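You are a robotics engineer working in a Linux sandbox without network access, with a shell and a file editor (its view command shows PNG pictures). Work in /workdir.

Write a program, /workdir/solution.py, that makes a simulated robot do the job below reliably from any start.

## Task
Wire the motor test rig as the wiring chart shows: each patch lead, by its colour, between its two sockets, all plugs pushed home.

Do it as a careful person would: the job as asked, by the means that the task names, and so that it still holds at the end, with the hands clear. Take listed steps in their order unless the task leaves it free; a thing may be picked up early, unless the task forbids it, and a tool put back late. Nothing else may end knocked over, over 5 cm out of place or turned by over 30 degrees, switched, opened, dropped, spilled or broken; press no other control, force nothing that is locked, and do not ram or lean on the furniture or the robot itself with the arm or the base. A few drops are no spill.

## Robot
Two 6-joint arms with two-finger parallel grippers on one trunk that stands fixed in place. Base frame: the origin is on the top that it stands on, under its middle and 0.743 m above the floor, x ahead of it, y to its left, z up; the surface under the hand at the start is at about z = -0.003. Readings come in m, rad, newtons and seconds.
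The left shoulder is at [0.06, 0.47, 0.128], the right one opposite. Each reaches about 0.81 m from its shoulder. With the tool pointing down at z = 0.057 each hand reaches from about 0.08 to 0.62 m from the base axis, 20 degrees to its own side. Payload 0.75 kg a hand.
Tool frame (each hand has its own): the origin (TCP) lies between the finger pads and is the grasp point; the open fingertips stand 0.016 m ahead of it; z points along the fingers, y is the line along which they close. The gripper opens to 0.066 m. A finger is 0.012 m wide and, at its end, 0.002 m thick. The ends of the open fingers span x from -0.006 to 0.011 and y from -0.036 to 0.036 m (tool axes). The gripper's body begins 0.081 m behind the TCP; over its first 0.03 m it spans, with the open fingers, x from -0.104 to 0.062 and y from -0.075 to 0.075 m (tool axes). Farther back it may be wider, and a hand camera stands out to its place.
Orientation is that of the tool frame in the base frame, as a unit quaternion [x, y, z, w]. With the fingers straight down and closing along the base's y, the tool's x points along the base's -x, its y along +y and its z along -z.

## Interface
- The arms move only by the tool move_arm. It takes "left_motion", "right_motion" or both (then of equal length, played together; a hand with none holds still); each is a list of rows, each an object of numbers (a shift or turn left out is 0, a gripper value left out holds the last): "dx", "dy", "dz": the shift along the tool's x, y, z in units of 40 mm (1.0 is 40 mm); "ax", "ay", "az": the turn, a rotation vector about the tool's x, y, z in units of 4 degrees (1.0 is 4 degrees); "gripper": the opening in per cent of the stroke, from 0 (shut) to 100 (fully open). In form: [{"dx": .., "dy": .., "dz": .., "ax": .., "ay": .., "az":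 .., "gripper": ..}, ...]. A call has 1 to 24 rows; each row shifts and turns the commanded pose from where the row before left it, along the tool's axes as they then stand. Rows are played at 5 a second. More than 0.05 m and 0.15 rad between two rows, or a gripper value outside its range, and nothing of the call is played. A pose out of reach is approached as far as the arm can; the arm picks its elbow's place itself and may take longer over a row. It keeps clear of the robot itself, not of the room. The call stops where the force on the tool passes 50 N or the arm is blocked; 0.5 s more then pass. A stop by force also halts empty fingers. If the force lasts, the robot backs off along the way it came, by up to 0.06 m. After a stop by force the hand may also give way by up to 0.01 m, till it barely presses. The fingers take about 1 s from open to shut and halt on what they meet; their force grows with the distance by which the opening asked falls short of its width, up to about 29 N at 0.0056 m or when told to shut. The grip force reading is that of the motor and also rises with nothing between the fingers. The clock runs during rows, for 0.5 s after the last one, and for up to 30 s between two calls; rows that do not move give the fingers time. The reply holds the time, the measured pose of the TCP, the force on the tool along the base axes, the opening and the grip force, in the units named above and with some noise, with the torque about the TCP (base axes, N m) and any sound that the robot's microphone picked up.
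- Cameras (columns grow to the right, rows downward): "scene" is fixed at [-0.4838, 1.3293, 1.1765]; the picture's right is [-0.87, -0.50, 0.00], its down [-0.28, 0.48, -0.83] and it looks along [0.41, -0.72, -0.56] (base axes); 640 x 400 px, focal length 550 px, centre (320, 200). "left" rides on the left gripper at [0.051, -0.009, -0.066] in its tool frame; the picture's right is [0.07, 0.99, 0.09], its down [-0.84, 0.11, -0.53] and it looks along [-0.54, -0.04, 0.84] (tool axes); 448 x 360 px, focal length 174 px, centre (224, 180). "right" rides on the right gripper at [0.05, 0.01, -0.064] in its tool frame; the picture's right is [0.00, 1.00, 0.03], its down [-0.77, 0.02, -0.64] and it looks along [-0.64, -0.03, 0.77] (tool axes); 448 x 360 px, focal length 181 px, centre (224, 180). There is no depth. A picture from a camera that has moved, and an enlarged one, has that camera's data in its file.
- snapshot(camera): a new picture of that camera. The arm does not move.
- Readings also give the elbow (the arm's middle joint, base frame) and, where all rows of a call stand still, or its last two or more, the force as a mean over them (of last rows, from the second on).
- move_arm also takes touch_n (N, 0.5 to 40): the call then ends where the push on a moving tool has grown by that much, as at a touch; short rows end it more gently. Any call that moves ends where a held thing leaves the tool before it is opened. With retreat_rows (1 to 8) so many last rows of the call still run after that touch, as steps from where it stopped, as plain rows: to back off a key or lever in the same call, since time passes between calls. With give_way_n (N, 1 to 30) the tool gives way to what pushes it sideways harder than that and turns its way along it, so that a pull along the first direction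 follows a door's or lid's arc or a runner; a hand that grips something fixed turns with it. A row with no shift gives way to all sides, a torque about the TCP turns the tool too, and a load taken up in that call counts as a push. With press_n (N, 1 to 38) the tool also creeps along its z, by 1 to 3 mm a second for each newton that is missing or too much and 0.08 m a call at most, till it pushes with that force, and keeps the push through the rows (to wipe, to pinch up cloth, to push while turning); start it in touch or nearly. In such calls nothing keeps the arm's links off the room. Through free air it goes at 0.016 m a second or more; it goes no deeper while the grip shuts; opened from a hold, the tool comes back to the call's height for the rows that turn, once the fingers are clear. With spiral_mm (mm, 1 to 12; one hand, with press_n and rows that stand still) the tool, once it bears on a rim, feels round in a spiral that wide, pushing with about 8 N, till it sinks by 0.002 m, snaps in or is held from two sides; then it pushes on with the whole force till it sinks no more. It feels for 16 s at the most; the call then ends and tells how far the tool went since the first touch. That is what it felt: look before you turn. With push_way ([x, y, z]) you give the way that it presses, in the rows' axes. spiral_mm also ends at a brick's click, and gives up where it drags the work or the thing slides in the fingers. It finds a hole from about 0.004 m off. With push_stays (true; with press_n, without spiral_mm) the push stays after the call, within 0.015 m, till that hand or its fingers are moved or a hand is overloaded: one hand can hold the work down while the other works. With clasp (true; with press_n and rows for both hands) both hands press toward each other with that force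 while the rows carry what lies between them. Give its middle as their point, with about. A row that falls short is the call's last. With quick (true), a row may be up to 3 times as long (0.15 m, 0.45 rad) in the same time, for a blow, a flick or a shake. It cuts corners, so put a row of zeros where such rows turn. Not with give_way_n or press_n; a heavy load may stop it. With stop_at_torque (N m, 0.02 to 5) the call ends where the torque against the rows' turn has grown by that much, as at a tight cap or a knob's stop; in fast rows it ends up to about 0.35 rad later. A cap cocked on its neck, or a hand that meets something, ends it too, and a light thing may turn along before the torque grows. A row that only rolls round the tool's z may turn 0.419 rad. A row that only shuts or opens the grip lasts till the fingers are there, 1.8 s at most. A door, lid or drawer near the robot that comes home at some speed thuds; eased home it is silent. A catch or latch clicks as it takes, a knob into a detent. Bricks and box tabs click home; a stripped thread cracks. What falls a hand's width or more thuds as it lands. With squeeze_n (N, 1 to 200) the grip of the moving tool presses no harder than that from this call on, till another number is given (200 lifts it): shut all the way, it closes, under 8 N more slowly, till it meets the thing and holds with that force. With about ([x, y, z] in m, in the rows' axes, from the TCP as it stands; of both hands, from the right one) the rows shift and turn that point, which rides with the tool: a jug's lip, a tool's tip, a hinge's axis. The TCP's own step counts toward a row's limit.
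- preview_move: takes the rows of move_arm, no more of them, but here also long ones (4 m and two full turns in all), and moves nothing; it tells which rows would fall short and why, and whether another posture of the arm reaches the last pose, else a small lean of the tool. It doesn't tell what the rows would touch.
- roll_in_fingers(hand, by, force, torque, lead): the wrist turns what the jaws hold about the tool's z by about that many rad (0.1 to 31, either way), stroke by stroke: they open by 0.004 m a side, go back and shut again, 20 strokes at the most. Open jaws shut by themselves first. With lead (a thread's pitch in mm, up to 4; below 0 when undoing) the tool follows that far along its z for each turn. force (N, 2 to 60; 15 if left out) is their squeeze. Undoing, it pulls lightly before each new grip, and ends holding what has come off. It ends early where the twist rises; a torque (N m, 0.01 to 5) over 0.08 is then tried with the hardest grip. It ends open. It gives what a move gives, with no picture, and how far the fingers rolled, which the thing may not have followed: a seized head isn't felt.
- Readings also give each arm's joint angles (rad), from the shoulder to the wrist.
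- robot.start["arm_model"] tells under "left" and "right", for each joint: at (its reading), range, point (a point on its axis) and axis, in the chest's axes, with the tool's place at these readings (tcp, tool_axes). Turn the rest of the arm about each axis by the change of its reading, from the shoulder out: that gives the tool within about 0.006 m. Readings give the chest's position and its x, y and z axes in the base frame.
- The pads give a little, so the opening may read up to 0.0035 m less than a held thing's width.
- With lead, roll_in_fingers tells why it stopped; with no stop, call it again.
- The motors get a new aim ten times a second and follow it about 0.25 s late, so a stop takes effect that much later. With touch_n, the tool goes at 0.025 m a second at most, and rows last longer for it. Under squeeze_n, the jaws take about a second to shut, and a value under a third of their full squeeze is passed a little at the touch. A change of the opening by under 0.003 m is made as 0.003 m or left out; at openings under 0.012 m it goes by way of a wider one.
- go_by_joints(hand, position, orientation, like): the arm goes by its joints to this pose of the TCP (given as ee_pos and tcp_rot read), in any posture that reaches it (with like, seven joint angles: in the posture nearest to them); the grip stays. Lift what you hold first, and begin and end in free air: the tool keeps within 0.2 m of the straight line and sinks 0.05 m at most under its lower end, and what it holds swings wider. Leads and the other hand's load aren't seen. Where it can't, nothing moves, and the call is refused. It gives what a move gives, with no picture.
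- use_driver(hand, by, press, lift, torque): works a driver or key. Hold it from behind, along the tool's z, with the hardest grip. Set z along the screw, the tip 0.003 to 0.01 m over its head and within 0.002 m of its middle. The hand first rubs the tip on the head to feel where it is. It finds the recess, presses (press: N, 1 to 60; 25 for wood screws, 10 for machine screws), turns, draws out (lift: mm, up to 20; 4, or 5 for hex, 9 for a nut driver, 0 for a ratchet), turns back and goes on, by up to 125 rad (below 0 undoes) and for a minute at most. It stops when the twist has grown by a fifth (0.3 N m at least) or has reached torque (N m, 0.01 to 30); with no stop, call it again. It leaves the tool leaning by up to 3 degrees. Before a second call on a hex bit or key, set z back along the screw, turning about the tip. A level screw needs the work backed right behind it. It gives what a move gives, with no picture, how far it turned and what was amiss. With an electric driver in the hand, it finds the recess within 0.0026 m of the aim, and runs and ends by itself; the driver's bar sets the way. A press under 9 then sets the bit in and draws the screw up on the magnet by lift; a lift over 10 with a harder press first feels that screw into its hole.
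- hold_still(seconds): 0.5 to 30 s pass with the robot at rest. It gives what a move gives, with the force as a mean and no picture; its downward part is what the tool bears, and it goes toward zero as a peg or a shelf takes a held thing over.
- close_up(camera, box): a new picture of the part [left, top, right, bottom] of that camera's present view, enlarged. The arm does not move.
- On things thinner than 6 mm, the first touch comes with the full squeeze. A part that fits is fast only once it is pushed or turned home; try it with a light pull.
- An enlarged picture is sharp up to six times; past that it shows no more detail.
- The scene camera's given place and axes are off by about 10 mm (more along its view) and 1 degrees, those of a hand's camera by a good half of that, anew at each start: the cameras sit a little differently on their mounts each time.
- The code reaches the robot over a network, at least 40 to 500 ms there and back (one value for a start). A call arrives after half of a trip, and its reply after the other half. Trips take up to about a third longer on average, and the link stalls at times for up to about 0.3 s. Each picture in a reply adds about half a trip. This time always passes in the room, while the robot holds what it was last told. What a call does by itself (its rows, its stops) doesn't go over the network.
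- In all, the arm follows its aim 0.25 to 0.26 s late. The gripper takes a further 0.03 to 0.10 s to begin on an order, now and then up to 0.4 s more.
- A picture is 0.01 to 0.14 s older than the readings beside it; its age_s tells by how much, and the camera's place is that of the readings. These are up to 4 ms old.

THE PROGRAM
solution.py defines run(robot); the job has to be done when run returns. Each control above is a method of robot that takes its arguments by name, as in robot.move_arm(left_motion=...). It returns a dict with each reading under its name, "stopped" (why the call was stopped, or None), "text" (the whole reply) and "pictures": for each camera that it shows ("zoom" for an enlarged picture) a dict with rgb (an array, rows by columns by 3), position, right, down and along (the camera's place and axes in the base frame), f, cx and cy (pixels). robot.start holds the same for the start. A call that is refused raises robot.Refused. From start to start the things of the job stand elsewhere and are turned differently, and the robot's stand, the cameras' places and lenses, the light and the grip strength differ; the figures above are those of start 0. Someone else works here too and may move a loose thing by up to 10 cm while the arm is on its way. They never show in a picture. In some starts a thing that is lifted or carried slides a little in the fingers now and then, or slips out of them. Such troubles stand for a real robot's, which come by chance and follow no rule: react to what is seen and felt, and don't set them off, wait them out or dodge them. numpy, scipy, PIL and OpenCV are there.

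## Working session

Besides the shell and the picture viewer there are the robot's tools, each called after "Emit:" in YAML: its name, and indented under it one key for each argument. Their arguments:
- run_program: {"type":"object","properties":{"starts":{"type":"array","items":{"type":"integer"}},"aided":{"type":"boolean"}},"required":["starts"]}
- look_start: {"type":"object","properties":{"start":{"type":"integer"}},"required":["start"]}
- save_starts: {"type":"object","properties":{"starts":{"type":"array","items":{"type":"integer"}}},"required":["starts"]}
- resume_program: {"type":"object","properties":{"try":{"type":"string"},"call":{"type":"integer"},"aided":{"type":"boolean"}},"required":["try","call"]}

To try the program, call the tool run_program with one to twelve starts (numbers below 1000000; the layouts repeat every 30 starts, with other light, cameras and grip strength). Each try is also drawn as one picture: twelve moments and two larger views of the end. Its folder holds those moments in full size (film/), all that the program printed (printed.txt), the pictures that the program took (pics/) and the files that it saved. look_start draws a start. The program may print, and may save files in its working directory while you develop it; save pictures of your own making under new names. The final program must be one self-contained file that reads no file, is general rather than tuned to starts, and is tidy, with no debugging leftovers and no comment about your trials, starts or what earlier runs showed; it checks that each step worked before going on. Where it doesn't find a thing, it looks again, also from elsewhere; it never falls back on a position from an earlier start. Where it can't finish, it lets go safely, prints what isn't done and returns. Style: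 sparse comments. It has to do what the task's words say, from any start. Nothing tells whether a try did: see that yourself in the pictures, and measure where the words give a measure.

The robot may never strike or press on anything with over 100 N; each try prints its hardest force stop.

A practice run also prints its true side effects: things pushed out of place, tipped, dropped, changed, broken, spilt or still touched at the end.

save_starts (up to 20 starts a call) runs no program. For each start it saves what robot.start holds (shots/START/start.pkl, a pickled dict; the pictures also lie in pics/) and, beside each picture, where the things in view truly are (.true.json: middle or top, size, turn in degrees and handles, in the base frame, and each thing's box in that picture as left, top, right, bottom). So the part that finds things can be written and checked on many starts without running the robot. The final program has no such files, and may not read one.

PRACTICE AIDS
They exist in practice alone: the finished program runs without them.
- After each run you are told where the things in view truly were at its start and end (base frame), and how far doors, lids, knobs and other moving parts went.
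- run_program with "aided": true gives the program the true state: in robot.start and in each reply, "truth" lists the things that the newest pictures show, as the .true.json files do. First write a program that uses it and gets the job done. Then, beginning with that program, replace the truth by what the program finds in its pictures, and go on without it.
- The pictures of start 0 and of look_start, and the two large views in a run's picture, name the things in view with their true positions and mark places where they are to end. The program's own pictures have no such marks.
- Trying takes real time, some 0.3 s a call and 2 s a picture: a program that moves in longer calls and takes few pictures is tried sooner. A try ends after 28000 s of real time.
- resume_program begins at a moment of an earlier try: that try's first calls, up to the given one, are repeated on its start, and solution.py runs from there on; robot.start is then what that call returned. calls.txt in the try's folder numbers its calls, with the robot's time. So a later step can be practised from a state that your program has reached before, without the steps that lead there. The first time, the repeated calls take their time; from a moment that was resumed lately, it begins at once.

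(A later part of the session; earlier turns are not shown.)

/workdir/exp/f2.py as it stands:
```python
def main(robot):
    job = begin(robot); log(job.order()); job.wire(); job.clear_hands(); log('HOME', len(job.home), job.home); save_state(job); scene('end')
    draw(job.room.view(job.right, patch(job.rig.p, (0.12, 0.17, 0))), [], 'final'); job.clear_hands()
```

View /workdir/tmp/a.png

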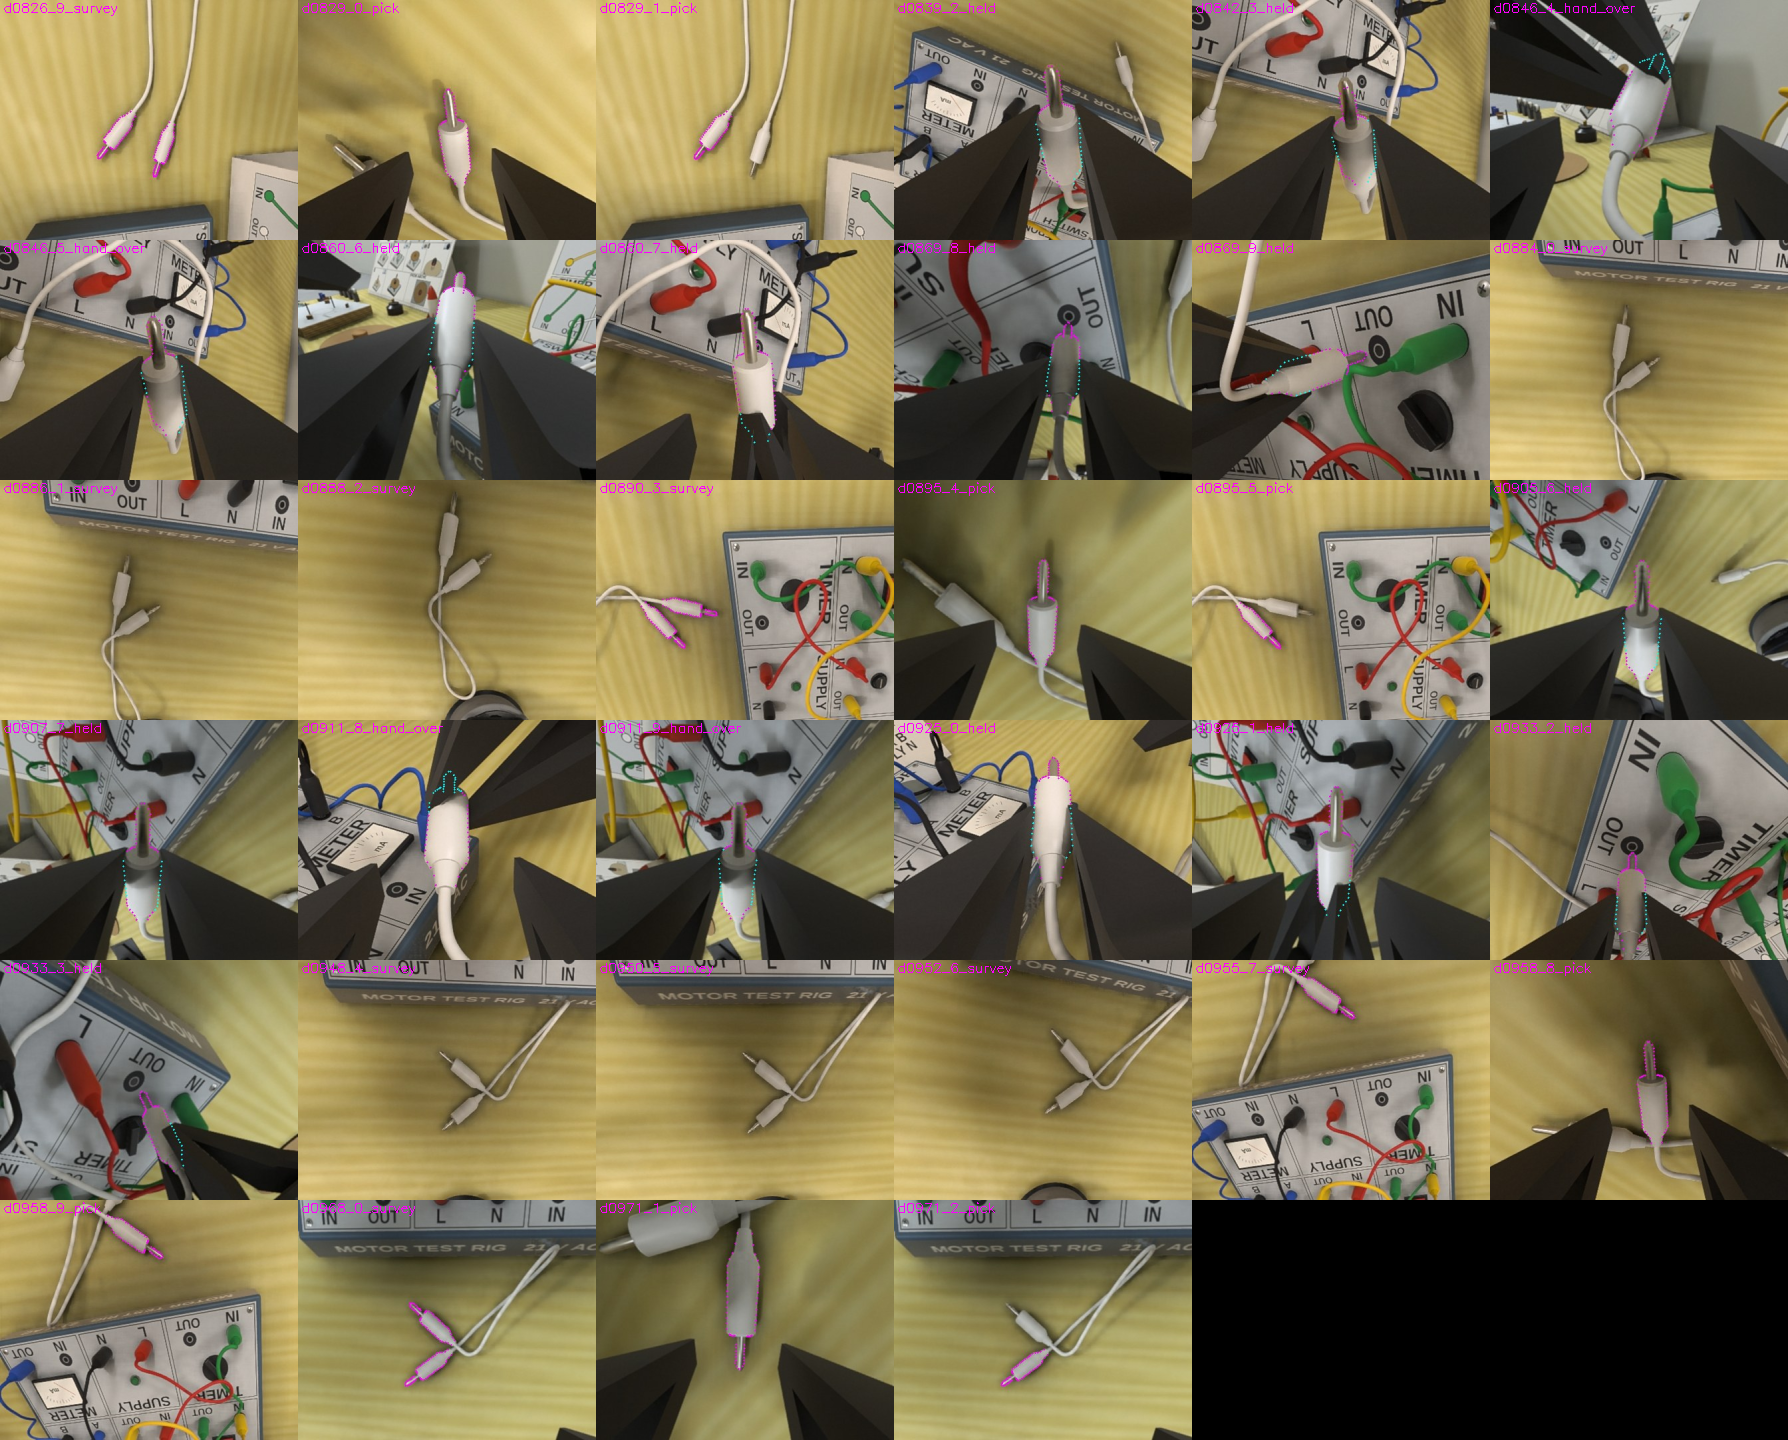

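```bash
cd /workdir && wc -l src/*.py exp/common.py exp/hooks.py exp/f2.py && cat build.sh && cat src/a_base.py && cat src/d_plug.py
```

```text
  141 src/a_base.py
  152 src/b_panel.py
  262 src/c_arm.py
  170 src/d_plug.py
  153 src/e_room.py
  187 src/f_job.py
  314 src/g_job.py
   60 exp/common.py
   38 exp/hooks.py
    3 exp/f2.py
 1480 total
# build.sh exp [run call]
cd /workdir; cat src/*.py exp/common.py exp/hooks.py exp/$1.py > solution.py; [ -n "$2" ] && python3 mkres.py runs/$2 $3 >> solution.py; python3 -c "exec(open('/workdir/solution.py').read())"
from contextlib import suppress

import numpy as np
import cv2
from scipy import ndimage
from scipy.optimize import least_squares
from scipy.spatial.transform import Rotation

UP = np.array([0.0, 0.0, 1.0])
rad = np.radians


def unit(v):
    v = np.asarray(v, float)
    return v / (np.linalg.norm(v, axis=-1, keepdims=True) + 1e-12)


def norm(v):
    return np.linalg.norm(v, axis=-1)


def dot(a, b):
    return np.sum(a * b, -1)


def times(k, v):
    return np.asarray(k)[..., None] * v


def apply(R, v):
    return (R @ np.asarray(v)[..., None])[..., 0]


def back(R):
    return np.swapaxes(R, -1, -2)


def rot(v):
    v = np.asarray(v, float)
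    return cv2.Rodrigues(v)[0] if v.ndim == 1 else Rotation.from_rotvec(v).as_matrix()


def rotvec(R):
    return Rotation.from_matrix(R).as_rotvec()


def rot_y(a):
    return rot(times(a, [0, 1, 0]))


def rot_z(a):
    return rot(times(a, UP))


def swing(a, b):
    """The shortest turn that takes direction a to direction b."""
    axis = np.cross(a, b)
    return rot(times(np.arctan2(norm(axis), dot(a, b)), unit(axis)))


def frame(z, x):
    z, x = np.broadcast_arrays(unit(z), x)
    y = unit(np.cross(z, x))
    return np.stack([np.cross(y, z), y, z], -1)


def wrap(a):
    return (a + np.pi) % (2 * np.pi) - np.pi


def heading(v):
    return np.arctan2(v[..., 1], v[..., 0])


def level(a):
    return np.stack([np.cos(a), np.sin(a), 0 * a], -1)


def flat(v):
    return v * (1 - UP)


def patch(centre, half):
    """The corners of a box round `centre`."""
    return centre + half * (np.indices((2, 2, 2)).reshape(3, -1).T * 2 - 1)


def tool_axes(yaw, lean=0.0):
    """Fingers down, leaning by `lean` toward `yaw`; the camera sits on the side away from `yaw`."""
    return rot_z(yaw) @ rot_y(np.pi - lean)


UPPER = np.hypot(0.0595, 0.3)
KINK = np.arctan2(0.0595, 0.3)
FORE, HAND = 0.3, 0.1998
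# The joints are kept off their stops, the elbow and the wrist off their stretched poses.
Q_LOW = np.array([-2.2, -0.9, 0.55, -2.9, 0.33, -2.95])
Q_HIGH = np.array([2.2, 1.17, 3.0, 2.9, 2.12, 2.95])


def links(shoulder, q):
    q = np.moveaxis(q, -1, 0)
    turn = rot_z(q[0])
    elbow = shoulder + (turn @ rot_y(q[1] + KINK))[..., 2] * UPPER
    fore = turn @ rot_y(q[1] + q[2]) @ rot_z(q[3])
    return elbow, fore, fore @ rot_y(q[4]) @ rot_z(q[5])


def forward(shoulder, q):
    elbow, fore, R = links(shoulder, q)
    return elbow + fore[..., 2] * FORE + R[..., 2] * HAND, R


def inverse(shoulder, p, R):
    w = p - R[..., 2] * HAND - shoulder
    bend = np.arccos(np.clip((dot(w, w) - UPPER ** 2 - FORE ** 2) / (2 * UPPER * FORE), -1, 1))
    lift = np.arctan2(norm(flat(w)), w[..., 2]) - np.arctan2(FORE * np.sin(bend), UPPER + FORE * np.cos(bend))
    W = back(rot_z(heading(w)) @ rot_y(lift + bend)) @ R
    return np.stack([heading(w), lift - KINK, bend + KINK, heading(W[..., 2]),
                     np.arccos(np.clip(W[..., 2, 2], -1, 1)), np.arctan2(W[..., 2, 1], -W[..., 2, 0])], -1)


class View:
    def __init__(self, picture):
        self.rgb = np.ascontiguousarray(picture["rgb"], np.uint8)
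        u, _, vt = np.linalg.svd(np.array([picture[k] for k in ("right", "down", "along")], float).T)
        self.R, self.p = u @ vt, np.array(picture["position"], float)
        self.f, self.c = float(picture["f"]), np.array([picture["cx"], picture["cy"]], float) - 0.5
        self.size = np.array(self.rgb.shape[1::-1])

    def project(self, X):
        local = (np.asarray(X) - self.p) @ self.R
        return local[..., :2] / np.maximum(local[..., 2:], 1e-3) * self.f + self.c

    def rays(self, px):
        xy = (np.asarray(px, float) - self.c) / self.f
        return unit(np.concatenate([xy, np.ones_like(xy[..., :1])], -1) @ self.R.T)

    def at_height(self, px, z):
        d = self.rays(px)
        return self.p + d * ((z - self.p[2]) / d[..., 2:])


COLOURS = ("red", "yellow", "green", "white", "blue", "black")
# A plug at scale 1, measured along its axis from the barrel's face.
PIN, PIN_R, BARREL, BARREL_R, TAIL = 0.017, 0.002, 0.028, 0.0065, 0.040
MIDDLE = -0.015
# A lead's length between its plugs' tails, and how far apart these are taken.
LEAD, TETHER = 0.27, 0.21


def ramp(x, low, high):
    return np.clip((x - low) / (high - low), 0, 1)


def likeness(rgb, colour):
    """How much each pixel looks like the plastic of that colour, 0 to 1."""
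    r, g, b = np.moveaxis(rgb.astype(np.float32), -1, 0)
    top, low = np.maximum(np.maximum(r, g), b) + 8, np.minimum(np.minimum(r, g), b) + 8
    if colour == "red":
        return ramp((r - np.maximum(g, b)) / top, 0.33, 0.55)
    if colour == "yellow":
        return ramp((r - b) / top, 0.5, 0.8) * ramp(g / top, 0.42, 0.55)
    if colour == "green":
        return ramp((g - r) / top, 0.15, 0.4) * ramp((g - b) / top, 0.03, 0.2)
    if colour == "blue":
        return ramp((b - np.maximum(r, g)) / top, 0.15, 0.33)
    if colour == "white":
        return ramp(low / top, 0.55, 0.9) * ramp(low, 60, 220)
    return ramp(top, 120, 55) * ramp((top - low) / (top + 10), 0.3, 0.14)


class Plug:
    def __init__(self, colour, face, way, scale, score=0.0):
        self.colour, self.face, self.way, self.scale, self.score = colour, np.asarray(face, float), unit(way), scale, score

    def at(self, t):
        return self.face + times(t * self.scale, self.way)

    def width(self, t):
        return 2 * self.scale * np.interp(t, (-TAIL, -0.0345, -BARREL, 0, 0.001), (0.0026, 0.0034, BARREL_R, BARREL_R, PIN_R))

    def moved(self, p, R):
        return Plug(self.colour, p + apply(R, self.face), apply(R, self.way), self.scale, self.score)

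    def seen_from(self, p, R):
        return self.moved(-apply(back(R), p), back(R))

    def reversed(self):
        return Plug(self.colour, self.at(2 * MIDDLE), -self.way, self.scale)

    def surroundings(self, margin=0.012):
        return np.vstack([patch(self.at(t), margin) for t in (PIN, -TAIL)])

    def grasp(self, across, angle, along, depth):
        """Tool pose that closes `across` the plug at `along`, the fingers at `angle` to its axis and `depth` past it."""
        R = frame(self.way, np.cross(across, self.way)) @ rot_y(-angle)
        return self.at(along) - R[..., 0] * 0.0035 - times(0.016 - depth, R[..., 2]), R


def plug_outline():
    """Points on a plug's outline: place and outward step (along, sideways, round the rim), and part."""
    rows = []
    for side in (-1, 1):
        rows += [(t, side * BARREL_R, 0, 0, side, 0) for t in np.linspace(-0.027, -0.002, 12)]
        rows += [(t, side * r, 0, 0, side, 1) for t, r in ((-0.0295, 0.0056), (-0.0315, 0.0045), (-0.0345, 0.0034), (-0.038, 0.0028))]
        rows += [(-0.0002, side * y, np.sqrt(0.006 ** 2 - y * y), 1, 0, 2) for y in (0.0028, 0.0034, 0.004, 0.0046, 0.0052)]
        rows += [(t, side * PIN_R, 0, 0, side, 3) for t in np.linspace(0.005, 0.0145, 7)]
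        rows += [(0.016, side * 0.0015, 0, 0.5, side * 0.85, 4), (PIN, side * 0.0004, 0.0008, 1, 0, 4)]
    return np.array(rows)


OUTLINE = plug_outline()


def sample(image, px):
    flat = px.reshape(len(px), -1, 2).astype(np.float32)
    return cv2.remap(image, flat, None, cv2.INTER_LINEAR, borderMode=cv2.BORDER_REPLICATE).reshape(px.shape[:-1] + image.shape[2:])


def hidden(view, X):
    """Which points a finger of either hand hides from the camera."""
    along = X[:, None] + np.arange(0.001, 0.1, 0.002)[:, None] * unit(view.p - X)[:, None]
    covered = np.zeros(len(X), bool)
    for p, R, width in view.hands:
        x, y, z = np.moveaxis((along - p) @ R, -1, 0)
        depth, y = 0.0165 - z, np.abs(y) - width / 2
        covered |= ((depth > 0) & (y > -0.0003) & (y < 0.0035 + 0.33 * depth)
                    & (x > -0.002 - 0.36 * depth) & (x < 0.0085 + 0.21 * depth)).any(1)
    return covered


class Evidence:
    """One picture, prepared for judging where a plug of one colour is."""

    def __init__(self, view, colour, scale, outline):
        self.view, self.scale, self.outline = view, scale, outline
        self.layers = np.dstack([np.sqrt(view.rgb.astype(np.float32) + 6), likeness(view.rgb, colour)]).astype(np.float32)
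        self.blurred = {}

    def marks(self, faces, ways, gap):
        view, outline = self.view, self.outline
        sight = unit(faces - view.p)
        side = unit(np.cross(ways, sight))
        ahead, rim = np.cross(sight, side), np.cross(ways, side)
        rim *= np.sign(np.sum(rim * ahead, 1, keepdims=True))
        points = faces[:, None] + self.scale * outline[:, :3] @ np.stack([ways, side, rim], 1)
        metal = outline[:, 5] >= 3
        step = np.where(metal, min(gap, 0.0012), gap)[:, None] * outline[:, 3:5] @ np.stack([ahead, side], 1)
        if gap not in self.blurred:
            blur = 0.55 * gap * view.f / norm(faces[0] - view.p)
            self.blurred[gap] = cv2.GaussianBlur(self.layers, (0, 0), max(blur, 0.5))
        px = view.project(points - step)
        inner, outer = sample(self.blurred[gap], px), sample(self.blurred[gap], view.project(points + step))
        jump = np.linalg.norm(inner[..., :3] - outer[..., :3], axis=-1)
        edge = jump / (jump + 2.0)
        plastic = 0.7 * edge * (0.3 + 0.7 * inner[..., 3]) + 0.5 * (inner[..., 3] - outer[..., 3])
        inside = ((px > 0) & (px < view.size - 1)).all(-1)
        return (np.where(metal, edge, plastic) * inside)[:, inside[0] & ~hidden(view, points[0] + step[0])]


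def fit_plug(views, guess, shifts, turns, outline=OUTLINE):
    """Searches the plug's pose round a guess; `shifts` and `turns` are the vectors by which it may be off."""
    evidence = [Evidence(view, guess.colour, guess.scale, outline) for view in views]
    # Two cameras never quite agree; the second one gives way.
    discord = 0.0008 * unit(np.cross(guess.face - views[0].p, guess.face - views[-1].p))
    shifts, swings = np.array(shifts), np.cross(turns, guess.way)
    n, size = len(shifts), len(shifts) + len(swings) + 1
    best, mean, cov = np.zeros(size), np.zeros(size), np.eye(size)
    rng = np.random.default_rng(0)
    for k, gap in enumerate([0.002] * 2 + [0.001] * 3 + [0.0005] * 4):
        x = np.vstack([mean, best, rng.multivariate_normal(mean, cov, 1500 if k == 0 else 400)])
        ways = unit(guess.way + x[:, n:-1] @ swings)
        faces = guess.at(-0.008) + x[:, :n] @ shifts + 0.008 * guess.scale * ways
        marks = np.hstack([e.marks(faces + j * x[:, -1:] * discord, ways, gap) for j, e in enumerate(evidence)])
        scores = marks.sum(1) / max(marks.shape[1], 15)
        order = np.argsort(0.002 * np.sum(x * x, 1) - scores)[:25]
        best, mean, cov = x[order[0]], x[order[:12]].mean(0), 1.2 * np.cov(x[order].T) + 0.05 * cov
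    return Plug(guess.colour, faces[order[:6]].mean(0), ways[order[:6]].mean(0), guess.scale, scores[order[0]])


def solid(view, plug, part=(-0.03, -0.003)):
    """Whether the picture holds the whole plug and shows its colour all over that part of it."""
    side = unit(np.cross(plug.way, plug.face - view.p))
    body = plug.at(np.linspace(*part, 10))[:, None] + times(np.linspace(-0.004, 0.004, 5), side)
    ends = view.project(plug.at(np.array([PIN, -TAIL])))
    like = likeness(sample(view.rgb, view.project(body)), plug.colour)
    return ((ends > 0) & (ends < view.size)).all() and np.percentile(like, 28) > 0.45


def barrels(view, colour, centre, scale):
    """Plugs that the picture might show on the level of `centre`; they may point either way."""
    sheet = Sheet(centre, np.eye(3) * scale, (0.16, 0.16), 0.001)
    rgb, inside = sheet.image(view)
    like = likeness(rgb, colour)
    ways, cells, scores = level(np.arange(18) * np.pi / 18), np.moveaxis(np.mgrid[-17:18, -17:18], 0, -1), []
    for x, y, _ in ways:
        along, across = cells @ (x, y), cells @ (-y, x)
        strips = [ramp(np.abs(along), 13, 12) * ramp(np.abs(across - k), 2.3, 1.3) for k in (-9.5, -3.5, 3.5, 9.5)]
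        left, a, b, right = [cv2.filter2D(like, -1, strip / strip.sum()) for strip in strips]
        scores.append(np.minimum(a, b) - (left + right) / 2)
    score, turn = np.max(scores, 0) * ndimage.binary_erosion(inside, iterations=8), np.argmax(scores, 0)
    found = sorted(map(tuple, np.round(peaks(score, 0.15, 15)).astype(int)), key=lambda cell: -score[cell])
    return [Plug(colour, sheet.world(cell) - MIDDLE * scale * ways[turn[cell]], ways[turn[cell]], scale) for cell in found]


def fit_lying(view, guess):
    side = np.cross(UP, guess.way)
    plug = fit_plug([view], guess, [0.003 * guess.way, 0.0012 * side, 0.0005 * unit(view.p - guess.face)], [0.1 * UP, 0.04 * side])
    plug.view = view
    return plug
```

```bash
cd /workdir && cat src/f_job.py
```

```text
# Camera places round the rig from which an arm is calibrated: ahead, toward its own side, up, and the hand's roll.
STATIONS = ((-0.02, 0.06, 0.24, 0.8), (-0.14, 0.05, 0.19, 2.0), (-0.15, 0.16, 0.2, 0.9), (-0.07, 0.2, 0.15, 0.0),
            (0.02, 0.17, 0.22, -0.7), (-0.03, 0.14, 0.24, -2.0), (-0.12, 0.08, 0.17, -1.0), (-0.06, 0.09, 0.14, 0.2))


class Bench:
    """Finds out where things are."""

    def __init__(self, robot):
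        self.arms = self.left, self.right = [Arm(robot, "left"), Arm(robot, "right")]
        self.left.pair = self.right.pair = self.arms
        self.rig = Rig()
        self.room = Room(self.arms, self.rig)
        self.rng = self.room.rng
        self.wiring, self.loose = [], []

    def nearest(self, X):
        return sorted(self.arms, key=lambda arm: norm(X - arm.shoulder))

    def socket(self, k):
        return self.rig.world(SOCKETS[k])

    def find_rig(self):
        rig, room = self.rig, self.room
        for arm in (self.right, self.left):
            for x, y in ((0.32, -0.06), (0.39, -0.06), (0.25, -0.06), (0.32, 0.08), (0.32, -0.2), (0.46, 0.0)):
                guess = np.array([x, y, 0.04])
                view = room.view(arm, patch(guess, (0.11, 0.24, 0)))
                px = find_sockets(view, guess)
                if px is None:
                    continue
                R, p, _ = solve_pose(view, SOCKETS, px, np.eye(3), guess)
                view = room.view(arm, p + patch(0, (0.105, 0.145, 0)) @ R.T)
                px = find_sockets(view, p)
                if px is None:
                    continue
                R, p, _ = solve_pose(view, SOCKETS, px, np.eye(3), p)
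                quarters = [arm.look(p + patch(mid, (0.05, 0.07, 0)) @ R.T) for mid in patch(0, (0.048, 0.068, 0))[::2]]
                rig.panel, rig.yaw = Panel([view] + quarters, R, p), heading(R[:, 0])
                rig.p = view.at_height(view.project(p), guess[2])
                rig.scale = norm(rig.p - view.p) / norm(p - view.p)
                return arm
            room.park(arm)
        raise Trouble("the rig wasn't found")

    def calibrate(self, first):
        rig, room, sightings = self.rig, self.room, []
        for _ in range(3):
            for arm in (first, room.other(first)):
                for ahead, aside, up, roll in STATIONS:
                    shift = self.rng.normal(0, 0.04, (300, 3))
                    q = arm.joints(*arm.facing(rig.p + (ahead, aside * arm.out, up) + shift, rig.p, roll * arm.out))
                    cost = norm(shift) + barred(arm.leeway(q) - 0.05) + barred(room.clearance(arm, q, STROKE) - 0.015)
                    if np.isfinite(cost).any():
                        room.travel(arm, q, cost)
                        sightings += filter(None, [rig.sight(arm.look(), 0.06)])
                room.park(arm)
            if all(sum(s[0].arm is arm for s in sightings) >= 6 for arm in self.arms):
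                if calibrate(self.arms, sightings, rig) < 0.001:
                    return
        raise Trouble("the arms couldn't be calibrated on the rig")

    def find_chart(self):
        rig, room = self.rig, self.room
        for arm in (self.right, self.left):
            for x, y in ((0.24, 0.06), (0.24, 0.14), (0.24, -0.03), (0.33, 0.06), (0.18, 0.06)):
                guess, axes = rig.world((x, y, 0.06)), rig.R @ CHART_LEAN
                view = room.view(arm, guess + patch(0, (0.1, 0.2, 0)) @ axes.T, axes[:, 2])
                found = read_chart(view, guess, axes)
                if found:
                    self.wiring, px = found
                    R, p, _ = solve_pose(view, SOCKETS, px, axes, guess)
                    size = (rig.table - view.p[2]) / (p - 0.134 * R[:, 0] - view.p)[2]
                    room.chart = view.p + size * (p - view.p), R, size
                    return
            room.park(arm)
        raise Trouble("the chart couldn't be read")

    def prepare(self):
        for arm in self.arms:
            arm.renew_aim()
            self.room.park(arm)
        self.calibrate(self.find_rig())
        self.find_chart()
        self.take_stock()

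    def plugs_in(self, view, colour, centre):
        """The plugs of one colour that a picture shows lying on the table or on the rig."""
        rig, found = self.rig, []
        for floor in (rig.table, rig.p[2]):
            guesses = barrels(view, colour, flat(centre) + UP * (floor + BARREL_R * rig.scale), rig.scale)
            gaps = [self.room.distance(np.linspace(guess.at(MIDDLE), view.p, 40)) for guess in guesses]
            for guess in [guess for guess, gap in zip(guesses, gaps) if gap.min() > 0 and gap[0] < 0.012][:6]:
                plug = max(fit_lying(view, guess), fit_lying(view, guess.reversed()), key=lambda fit: fit.score)
                if plug.score > 0.36 and solid(view, plug):
                    found.append(plug)
        found.sort(key=lambda plug: -plug.score)
        return [a for k, a in enumerate(found) if all(norm(a.at(MIDDLE) - b.at(MIDDLE)) > 0.011 for b in found[:k])]

    def survey(self, spot, colours):
        arm, other = self.nearest(spot)
        self.room.park(other)
        view = self.room.view(arm, patch(spot, (0.105, 0.105, 0)))
        found = [plug for colour in colours for plug in self.plugs_in(view, colour, spot)]
        self.loose = found + [plug for plug in self.loose if plug.colour not in colours or (
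            norm(plug.at(MIDDLE) - spot) > 0.07 and all(norm(plug.face - new.face) > 0.01 for new in found))]
        return found

    def search_spots(self):
        spots = np.array([[x, y, self.rig.table] for y in (-0.24, 0.19, 0.05, -0.1, -0.37, 0.3) for x in (0.44, 0.29, 0.14)])
        spots += flat(self.rng.normal(0, 0.012, 3))
        on_rig = box_distance(self.rig.local(spots), (0.09, 0.13, 1)) < 0
        return np.vstack([spots[~on_rig], flat(spots[on_rig]) + UP * self.rig.p])

    def take_stock(self):
        for spot in self.search_spots():
            if any(sum(plug.colour == colour for plug in self.loose) < 2 for colour in COLOURS):
                self.survey(spot, COLOURS)

    def find(self, colour, anchor):
        """Loose plugs of a colour: where they were last seen, else anywhere that they can be."""
        hints, spots = [plug.at(MIDDLE) for plug in self.loose if plug.colour == colour], self.search_spots()
        if anchor is not None:
            spots = spots[norm(flat(spots - anchor)) < LEAD + 0.1]
        for spot in hints[:2] + sorted(spots, key=lambda spot: norm(spot - hints[0]) if hints else 0):
            found = self.survey(spot, [colour])
            if found:
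                return found
        raise Trouble(f"no loose {colour} plug was found")

    def measure(self, arm, views):
        """Finds how the plug sits in the fingers."""
        guess = arm.plug
        for slide, pivot in ((0.002, 0.1), (0.006, 0.4)):
            plug = fit_plug(views, guess, arm.R.T * [[slide], [0.0007], [slide]],
                            [arm.R[:, 1] * pivot, np.cross(arm.R[:, 1], guess.way) * 0.02])
            if slide == 0.002 or plug.score > arm.held.score + 0.03:
                arm.held = plug.seen_from(arm.p, arm.R)
        if arm.held.score < 0.36:
            raise Trouble(f"the plug isn't seen in the {arm.side} hand")

    def register(self, view, k):
        """Shifts a picture's camera so that it shows socket k just where the rig is known to have it."""
        sighting = self.rig.sight(view, 0.012) or self.rig.sight(view.arm.look(), 0.012)
        if not sighting:
            return False
        _, mid, seen, axes, _ = sighting
        shift = self.socket(k) - view.p - self.rig.scale * view.R @ (seen + axes @ (SOCKETS[k] - mid))
        if norm(shift) < 0.004:
            view.p = view.p + shift
        return norm(shift) < 0.004

    def watch(self, arm, k, turn=0.0):
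        """Takes an arm's camera to where it sees socket k from the side."""
        X = self.socket(k)
        self.room.face(arm, patch(X + 0.02 * UP, 0.04), level(heading(arm.shoulder - X) + turn) + 0.7 * UP, 0.25)

    def socket_views(self, arms, k):
        views = [arm.look(patch(self.socket(k) + 0.02 * UP, (0.04, 0.04, 0.03))) for arm in arms]
        if not any([self.register(view, k) for view in views]):
            raise Trouble("the rig isn't seen where it was")
        return views

    def follow_rig(self):
        rig, arm = self.rig, self.nearest(self.rig.p)[0]
        sighting = rig.sight(self.room.view(arm, patch(rig.p, (0.12, 0.2, 0))), 0.11)
        if sighting:
            view, mid, seen, axes, _ = sighting
            place, yaw = view.p + rig.scale * view.R @ seen, heading((view.R @ axes)[:, 0])
            if norm(flat(place - rig.world(mid))) > 0.002 or abs(yaw - rig.yaw) > 0.015:
                rig.yaw = yaw
                rig.p = rig.p + flat(place - rig.world(mid))

    def standing(self, k):
        """The plug in socket k, or None if it isn't seen from any side."""
        guess = Plug(self.wiring[k], self.socket(k) + 0.002 * UP, -UP, self.rig.scale)
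        arm, other = self.nearest(guess.face)
        self.room.park(other)
        for turn in (0.5, 0, 1.0):
            self.watch(arm, k, turn * arm.out)
            views = self.socket_views([arm], k)
            plug = fit_plug(views, guess, np.diag([0.0002, 0.0002, 0.003]), np.eye(3)[:2] * 0.01, OUTLINE[OUTLINE[:, 0] < 0])
            if plug.score > 0.36 and solid(views[0], plug) and solid(views[0], plug, (-0.004, 0)):
                return plug
        return None
```

```bash
cd /workdir && cat src/g_job.py
```

```text
# One hand takes a plug across, near its face; the other takes it over from behind and plugs it in.
FRONT_GRIP, REAR_GRIP, NECK_GRIP, REAR_ANGLE = -0.004, -0.0135, -0.035, rad(18)
PLUGGING_REACH = 0.6


class Job(Bench):
    def __init__(self, robot):
        super().__init__(robot)
        self.home = set()

    def plugger(self, k, giver=None):
        """The arm that is to fill socket k; not `giver`, if that can be."""
        able = [arm for arm in self.arms if arm is not giver and norm(flat(self.socket(k) - arm.shoulder)) < PLUGGING_REACH]
        return min(able or self.arms, key=lambda arm: norm(self.socket(k) - arm.shoulder))

    def free_spot(self, k, picker, colour):
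        """A clear place on the table, near socket k and in the picker's reach."""
        spots = self.rng.uniform((0.05, -0.25, self.rig.table), (0.4, 0.25, self.rig.table), (2000, 3))
        cost = (norm(spots - self.socket(k)) + 0.3 * np.abs(spots[:, 1]) + 3 * np.maximum(norm(flat(spots - picker.shoulder)) - 0.51, 0)
                + 6 * np.maximum(0.08 - box_distance(flat(self.rig.local(spots)), (0.1, 0.14, 1)), 0) + 6 * np.maximum(0.13 - norm(spots), 0))
        for plug in self.loose:
            cost += 4 * (plug.colour != colour) * np.maximum(0.07 - rod_distance(spots, plug.at(PIN), plug.at(-0.08)), 0)
        return spots[cost.argmin()]

    def plan_pick(self, arm, plug, along, slants):
        """Cost and kind of the best grasp at one place of a lying plug."""
        n = 1500
        side, tilt, slant = self.rng.choice((-1, 1), n), self.rng.normal(0, 0.3, n), rad(self.rng.uniform(*slants, n))
        across = times(side, apply(rot(times(tilt, plug.way)), unit(np.cross(UP, plug.way))))
        opening = plug.width(along) + 0.005
        depth = 0.005 - opening / 2 * np.abs(tilt)
        p, R = plug.grasp(across, -side * slant, along, depth)
        q = arm.joints(p + 0.003 * UP, R)
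        leeway = np.minimum(arm.leeway(q), arm.leeway(arm.joints(p + 0.05 * UP, R)))
        spare = self.room.clearance(arm, q, opening, alone=True)
        cost = (2 * np.abs(tilt) + np.abs(slant - rad(100)) + 0.1 * np.abs(q[:, 5]) + 3 * np.maximum(0.2 - leeway, 0)
                + 500 * np.maximum(0.002 - spare, 0) + barred(np.min([leeway, depth, spare + 0.001], 0)))
        k = cost.argmin()
        return cost[k], (across[k], -side[k] * slant[k], along, depth[k])

    def take_hold(self, arm, plug, along):
        arm.grip(0, squeeze_n=200)
        if not -0.003 < arm.width - plug.width(along) < 0.0005:
            raise Trouble(f"the {arm.side} hand missed the plug")
        held = plug.seen_from(arm.p, arm.R)
        arm.held = Plug(plug.colour, held.face * (1, 0, 1), held.way * (1, 0, 1), plug.scale)

    def let_go(self, arm):
        arm.held = arm.anchor = None
        arm.grip(0.024)
        arm.line(arm.p - 0.04 * arm.R[:, 2], step=0.012)

    def pick(self, arm, plug, grasp):
        opening = plug.width(grasp[2]) + 0.006
        p, R = plug.grasp(*grasp)
        self.room.park(self.room.other(arm))
        self.room.travel(arm, arm.joints(p - times(np.array([0.07, 0.05, 0.03]), R[:, 2]), R), np.arange(3), 0.03)
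        arm.line(p - 0.03 * R[:, 2], R)
        view = arm.look(plug.surroundings(0.02))
        floor = plug.at(MIDDLE)[2] - 0.0005
        plug = fit_plug([view, plug.view], plug, np.diag([0.0015, 0.0015, 0.003]), [0.04 * UP, 0.1 * np.cross(UP, plug.way)])
        if plug.score < 0.36 or plug.at(MIDDLE)[2] < floor - 0.004 or not solid(view, plug):
            raise Trouble("the plug isn't where it was")
        plug.face += UP * max(floor - plug.at(MIDDLE)[2], 0)
        p, R = plug.grasp(*grasp)
        arm.line(p - 0.014 * R[:, 2], R, opening=opening)
        arm.settle(p - 0.014 * R[:, 2], R, within=0.0012, height=0.002, tries=6)
        arm.line(p + 0.001 * UP, R, step=0.004)
        arm.settle(p, R, within=0.0012, tries=5)
        self.take_hold(arm, plug, grasp[2])
        arm.line(arm.p + 0.05 * UP, step=0.012)

    def trail(self, arm, spot):
        """Lifts the lead till it hangs free, and lays its other plug down at `spot`."""
        rig, colour = self.rig, arm.held.colour
        length = (LEAD + TAIL + PIN) * rig.scale
        high = UP * (rig.p[2] + length + 0.07)
        self.room.carry(arm, flat(0.8 * arm.p + 0.2 * spot) + high)
        self.room.carry(arm, flat(spot) + high)
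        self.loose = [Plug(colour, spot, -UP, rig.scale)] + [plug for plug in self.loose if plug.colour != colour]
        self.room.carry(arm, spot + UP * (length - 0.02))
        self.room.carry(arm, spot + UP * (length - 0.12) + 0.04 * unit(flat(rig.p - spot)))

    def lay_down(self, arm, spot):
        n = 3000
        turn, lean, roll = self.rng.uniform((-np.pi, 0, -np.pi), (np.pi, 0.7, np.pi), (n, 3)).T
        R = tool_axes(turn, lean) @ rot_z(roll)
        plug, shift = arm.held.moved(0, R), flat(self.rng.normal(0, 0.02, (n, 3)))
        lowest = np.min([plug.at(PIN)[:, 2] - PIN_R, plug.at(-TAIL)[:, 2] - BARREL_R, plug.face[:, 2] - BARREL_R], 0)
        q = arm.joints(spot + shift - flat(plug.face) + times(0.004 - lowest, UP), R)
        cost = 10 * norm(shift) + np.abs(plug.way[:, 2]) + np.abs(R[:, 2, 1]) + 0.1 * norm(q - arm.q) + barred(arm.leeway(q))
        best = np.argsort(cost)[:400]
        self.room.travel(arm, q[best], cost[best] + barred(self.room.freedom(arm, q[best], 0.024).min(0)))
        self.loose.insert(0, arm.plug)
        self.let_go(arm)

    def plan_pass(self, giver, taker, near, far_end):
        """Postures of both arms in which the taker reaches the plug from behind, past its lead; with their cost."""
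        room, n = self.room, 30000
        place = near + self.rng.uniform((-0.12, -0.14, -0.05), (0.12, 0.14, 0.08), (n, 3))
        turn, lean, roll = self.rng.uniform((-1.3, 0.2, -np.pi), (1.3, 1.4, np.pi), (n, 3)).T
        R = tool_axes(heading(place - giver.shoulder) + turn, lean) @ rot_z(roll)
        p = place - apply(R, giver.held.face)
        p2, R2 = giver.held.moved(p, R).grasp(self.rng.normal(size=(n, 3)), REAR_ANGLE, self.rear_grip(giver), 0)
        k = np.flatnonzero((giver.leeway(inverse(giver.shoulder, p, R)) > 0.03) & (taker.leeway(inverse(taker.shoulder, p2, R2)) > 0.03))[:2500]
        plug, p2, R2 = giver.held.moved(p[k], R[k]), p2[k], R2[k]
        q, q2 = giver.joints(p[k], R[k]), taker.joints(p2, R2)
        gap = arm_gap(*[(centres[:, radii > 0.01], radii[radii > 0.01])
                        for centres, radii in (arm_balls(giver, q, 0.024), arm_balls(taker, q2, 0.026))])
        leeway = np.min([giver.leeway(q), taker.leeway(q2), taker.leeway(taker.joints(p2 - 0.06 * R2[..., 2], R2))], 0)
        spare = np.min([room.clearance(giver, q, 0.024, True), room.clearance(taker, q2, 0.026, True), room.distance(plug.at(PIN)) - 0.01], 0)
        slack = TETHER * plug.scale - norm(plug.at(-TAIL) - far_end)
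        droop = (0.6 * unit(far_end - plug.at(-TAIL)) - UP)[:, None] @ R2 @ rot_y(REAR_ANGLE)
        cost = (2 * norm(place[k] - near) - 20 * np.minimum(gap, 0.015) - 2 * np.minimum(leeway, 0.2) - 10 * np.minimum(spare, 0.03)
                + np.abs(droop[:, 0, 1]) - 0.5 * np.minimum(np.abs(droop[:, 0, 0]), 0.6) - 8 * np.minimum(slack, 0.02)
                + 0.05 * (np.abs(q) + np.abs(q2))[:, [3, 5]].sum(1) + barred(np.min([gap, leeway, spare], 0)))
        return q, R2[..., 1], cost + barred(slack if giver.anchor is not None else 0)

    def rear_grip(self, giver):
        """Where along the plug the taker's fingertips stay clear of the giver's."""
        edges = np.array([[-0.002, 0, 0.016], [0.0085, 0, 0.016], [-0.006, 0, 0.005], [0.011, 0, 0.005]])
        along = min(((edges - giver.held.face) @ giver.held.way).min() / giver.held.scale - 0.002, REAR_GRIP)
        if along < -0.021:
            raise Trouble("too little of the plug is free for the other hand")
        return along

    def hand_over(self, giver, taker, near, far_end):
        self.measure(giver, [giver.look(giver.plug.surroundings())])
        postures, across, cost = self.plan_pass(giver, taker, near, far_end)
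        across = across[self.room.travel(giver, postures, cost)]
        view = giver.look(giver.plug.surroundings())
        self.measure(giver, [view])
        p, R = giver.plug.grasp(across, REAR_ANGLE, self.rear_grip(giver), 0)
        self.room.travel(taker, taker.joints(p - 0.06 * R[:, 2], R), opening=0.034)
        taker.line(p - 0.03 * R[:, 2], R, step=0.012)
        plug = fit_plug([taker.look(giver.plug.surroundings()), view], giver.plug, np.eye(3) * 0.002,
                        [giver.R[:, 1] * 0.08, np.cross(giver.R[:, 1], giver.plug.way) * 0.03])
        if plug.score < 0.36:
            raise Trouble("the plug to be taken over isn't seen")
        giver.held = plug.seen_from(giver.p, giver.R)
        p, R = plug.grasp(across, REAR_ANGLE, self.rear_grip(giver), 0)
        taker.line(p - 0.003 * R[:, 2], R, step=0.008, opening=0.026)
        taker.settle(p, R, tries=8)
        self.take_hold(taker, plug, REAR_GRIP)
        taker.anchor = giver.anchor
        self.let_go(giver)
        self.measure(taker, [arm.look(plug.surroundings()) for arm in (taker, giver)])

    def come_over(self, arm, held, face, opening=None):
        """Takes the hand to above where `held` would stand upright with its face at `face`, and gives that pose."""
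        R = rot_z(np.linspace(-np.pi, np.pi, 72)) @ swing(held.way, -UP)
        p = face - apply(R, held.face)
        q = arm.joints(p, R)
        cost = (0.15 * np.abs(q[:, 5]) - np.minimum(arm.leeway(q), 0.4) + barred(arm.leeway(arm.joints(p + 0.04 * UP, R)) + 0.1)
                - 100 * np.minimum(self.room.clearance(arm, q, 0.022, alone=True), 0.001))
        lifts = np.array([[0.08], [0.06], [0.04]])
        above = np.vstack([arm.joints(p + lift * UP, R) for lift in lifts])
        cost = (cost - 5 * lifts).ravel() + barred(self.room.freedom(arm, above, 0.022).min(0))
        k = self.room.travel(arm, above, cost, opening) % len(p)
        return p[k], R[k]

    def dip(self, arm, X):
        """Lowers the pin gently, and tells whether it sank below X."""
        arm.line(arm.p + UP * (X[2] - 0.005 - arm.plug.at(PIN)[2]), step=0.002)
        return arm.plug.at(PIN)[2] < X[2] - 0.002

    def enter(self, arm, k):
        """Sets the pin of the held plug into the mouth of socket k."""
        X, pin = self.socket(k), PIN * self.rig.scale
        p, R = self.come_over(arm, arm.held, X)
        arm.line(p + UP * (pin + 0.008), R, step=0.012)
        self.watch(self.room.other(arm), k)
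        for attempt in range(8):
            self.measure(arm, self.socket_views([arm, self.room.other(arm)], k))
            if abs(np.arctan2(arm.held.way[0], arm.held.way[2]) - REAR_ANGLE) > rad(20):
                raise Trouble("the plug has turned in the fingers")
            R, tip = swing(R @ arm.held.way, -UP) @ R, arm.held.at(PIN)
            p = X - R @ tip + 0.0003 * max(attempt - 1, 0) * level(2.4 * attempt)
            arm.settle(p + 0.0025 * UP, R, tip, 0.0007, 0.0015)
            if self.dip(arm, X):
                return R
            arm.line(p + 0.006 * UP, R, step=0.004)
        raise Trouble("the pin didn't find its socket")

    def push(self, arm, R, k, forces):
        """Pushes the held plug down, rocking it a little, till it snaps in."""
        X, tip = self.socket(k), arm.held.at(PIN)
        mouth, out = flat(arm.plug.at(PIN)), unit(flat(X - arm.shoulder))
        t = np.arange(1, 9) * np.pi / 4
        for j, force in enumerate(forces):
            rocked = rot((0.012 + 0.002 * j) * (times(np.sin(t), out) + times(np.sin(2 * t), np.cross(UP, out)))) @ R
            q = arm.joints(mouth + UP * arm.plug.at(PIN) - rocked @ tip + times(0.0015 * np.sin(3 * t), out), rocked)
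            arm.play(arm.ahead(q, np.eye(6)[1]) - force * arm.levers(tip)[2] / STIFFNESS)
            snapped = "snap" in arm.reply["text"]
            if snapped or arm.plug.face[2] < X[2] - 0.003:
                break
        arm.play([arm.ahead(arm.joints(mouth + UP * arm.plug.at(PIN) - R @ tip, R), 0)])
        return snapped

    def leave(self, arm):
        arm.held = arm.anchor = None
        arm.grip(0.022)
        arm.line(arm.p + 0.02 * UP, step=0.008)
        arm.line(arm.p - 0.05 * arm.R[:, 2], step=0.012)

    def plug_in(self, k, mate):
        """One attempt at bringing a plug into socket k; `mate` is the socket of the lead's other end."""
        room, colour = self.room, self.wiring[k]
        anchor = self.socket(mate) + UP * TAIL if mate in room.filled else None
        plugs = self.find(colour, anchor)
        for anyhow, alongs, slants in ((False, [FRONT_GRIP], (80, 125)), (True, (-0.022, -0.006, 0.01), (45, 135))):
            options = [(*self.plan_pick(arm, plug, along, slants), arm, plug) for plug in plugs for along in alongs
                       for arm in self.arms if anyhow or self.plugger(k, arm) is not arm]
            cost, grasp, giver, plug = min(options, key=lambda option: option[0] - 2 * option[3].score + self.rng.uniform(0, 0.3))
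            if np.isfinite(cost):
                break
        else:
            raise Trouble("the plug lies where it can't be grasped")
        self.pick(giver, plug, grasp)
        giver.anchor, far_end = anchor, anchor
        if anchor is None:
            far_end = self.free_spot(k, room.other(self.plugger(k if anyhow else mate)), colour)
            self.trail(giver, far_end)
        if anyhow:
            return self.lay_down(giver, self.free_spot(k if anchor is None else mate, room.other(self.plugger(k)), None))
        taker = room.other(giver)
        near = (self.socket(k) + far_end) * (0.5, 0.25, 0) + UP * (self.rig.p[2] + 0.11)
        self.hand_over(giver, taker, near, far_end)
        room.park(giver)
        R = self.enter(taker, k)
        room.filled.add(k)
        if anchor is not None:
            self.loose = [plug for plug in self.loose if plug.colour != colour]
        if self.push(taker, R, k, (5, 10, 14, 17, 20, 23, 26, 28, 28)):
            self.home.add(k)
        self.leave(taker)

    def inspect(self, k):
        plug = self.standing(k)
        self.home.discard(k)
        if plug is None:
            self.room.filled.discard(k)
        elif plug.face[2] < self.rig.p[2] + 0.001:
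            self.home.add(k)
        return plug

    def reseat(self, k):
        """Takes a plug that stands proud by its neck, and pushes on its shoulder."""
        plug, arm = self.inspect(k), self.plugger(k)
        if plug is None or k in self.home:
            return
        plug = Plug(plug.colour, flat(self.socket(k)) + UP * plug.face, -UP, plug.scale)
        held = plug.seen_from(*plug.grasp((0, 1, 0), REAR_ANGLE, NECK_GRIP, 0))
        p, R = self.come_over(arm, held, plug.face, 0.024)
        arm.line(p + 0.003 * UP, R, step=0.01)
        arm.settle(p, R)
        arm.grip(0)
        arm.held = held
        if self.push(arm, R, k, (10, 16, 22, 26, 30, 33, 36, 38, 38)):
            self.home.add(k)
        self.leave(arm)

    def put_away(self, arm, k, mate):
        if arm.held and arm.width < 0.0015:
            self.loose.insert(0, Plug(arm.held.colour, flat(arm.p) + UP * self.rig.table, -UP, self.rig.scale))
        elif arm.held and k not in self.room.filled:
            arm.line(arm.p + 0.03 * UP, step=0.01)
            return self.lay_down(arm, self.free_spot(mate if mate in self.room.filled else k, self.room.other(self.plugger(k)), arm.held.colour))
        if arm.width < 0.04:
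            self.let_go(arm)

    def clear_hands(self, k=None, mate=None):
        for arm in sorted(self.arms, key=lambda arm: arm.held is not None):
            with suppress(Trouble):
                self.put_away(arm, k, mate)
            with suppress(Trouble):
                if arm.held:
                    self.let_go(arm)
                self.room.park(arm)

    def order(self):
        """Pairs of sockets; leads that pass over other sockets come last, and a socket near the front comes first."""
        leads = [[k for k in range(12) if self.wiring[k] == colour] for colour in COLOURS]
        leads.sort(key=lambda lead: np.exp(-rod_distance(SOCKETS, *SOCKETS[lead]) / 0.015).sum())
        leads = [sorted(lead, key=lambda k: norm(self.socket(k))) for lead in leads]
        return [pair for a, b in leads for pair in ((a, b), (b, a))]

    def connect(self, k, mate):
        for _ in range(6):
            if k in self.home:
                return
            try:
                if k in self.room.filled:
                    self.reseat(k)
                else:
                    self.plug_in(k, mate)
            except Trouble as trouble:
                print(f"{self.wiring[k]} lead: {trouble}")
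                self.clear_hands(k, mate)
                with suppress(Trouble):
                    self.follow_rig()

    def wire(self):
        for _ in range(3):
            for k, mate in self.order():
                self.connect(k, mate)
            self.clear_hands()
            for k in sorted(self.home, key=lambda k: SOCKETS[k, 1]):
                with suppress(Trouble):
                    self.inspect(k)
            if len(self.home) == len(SOCKETS):
                return
```

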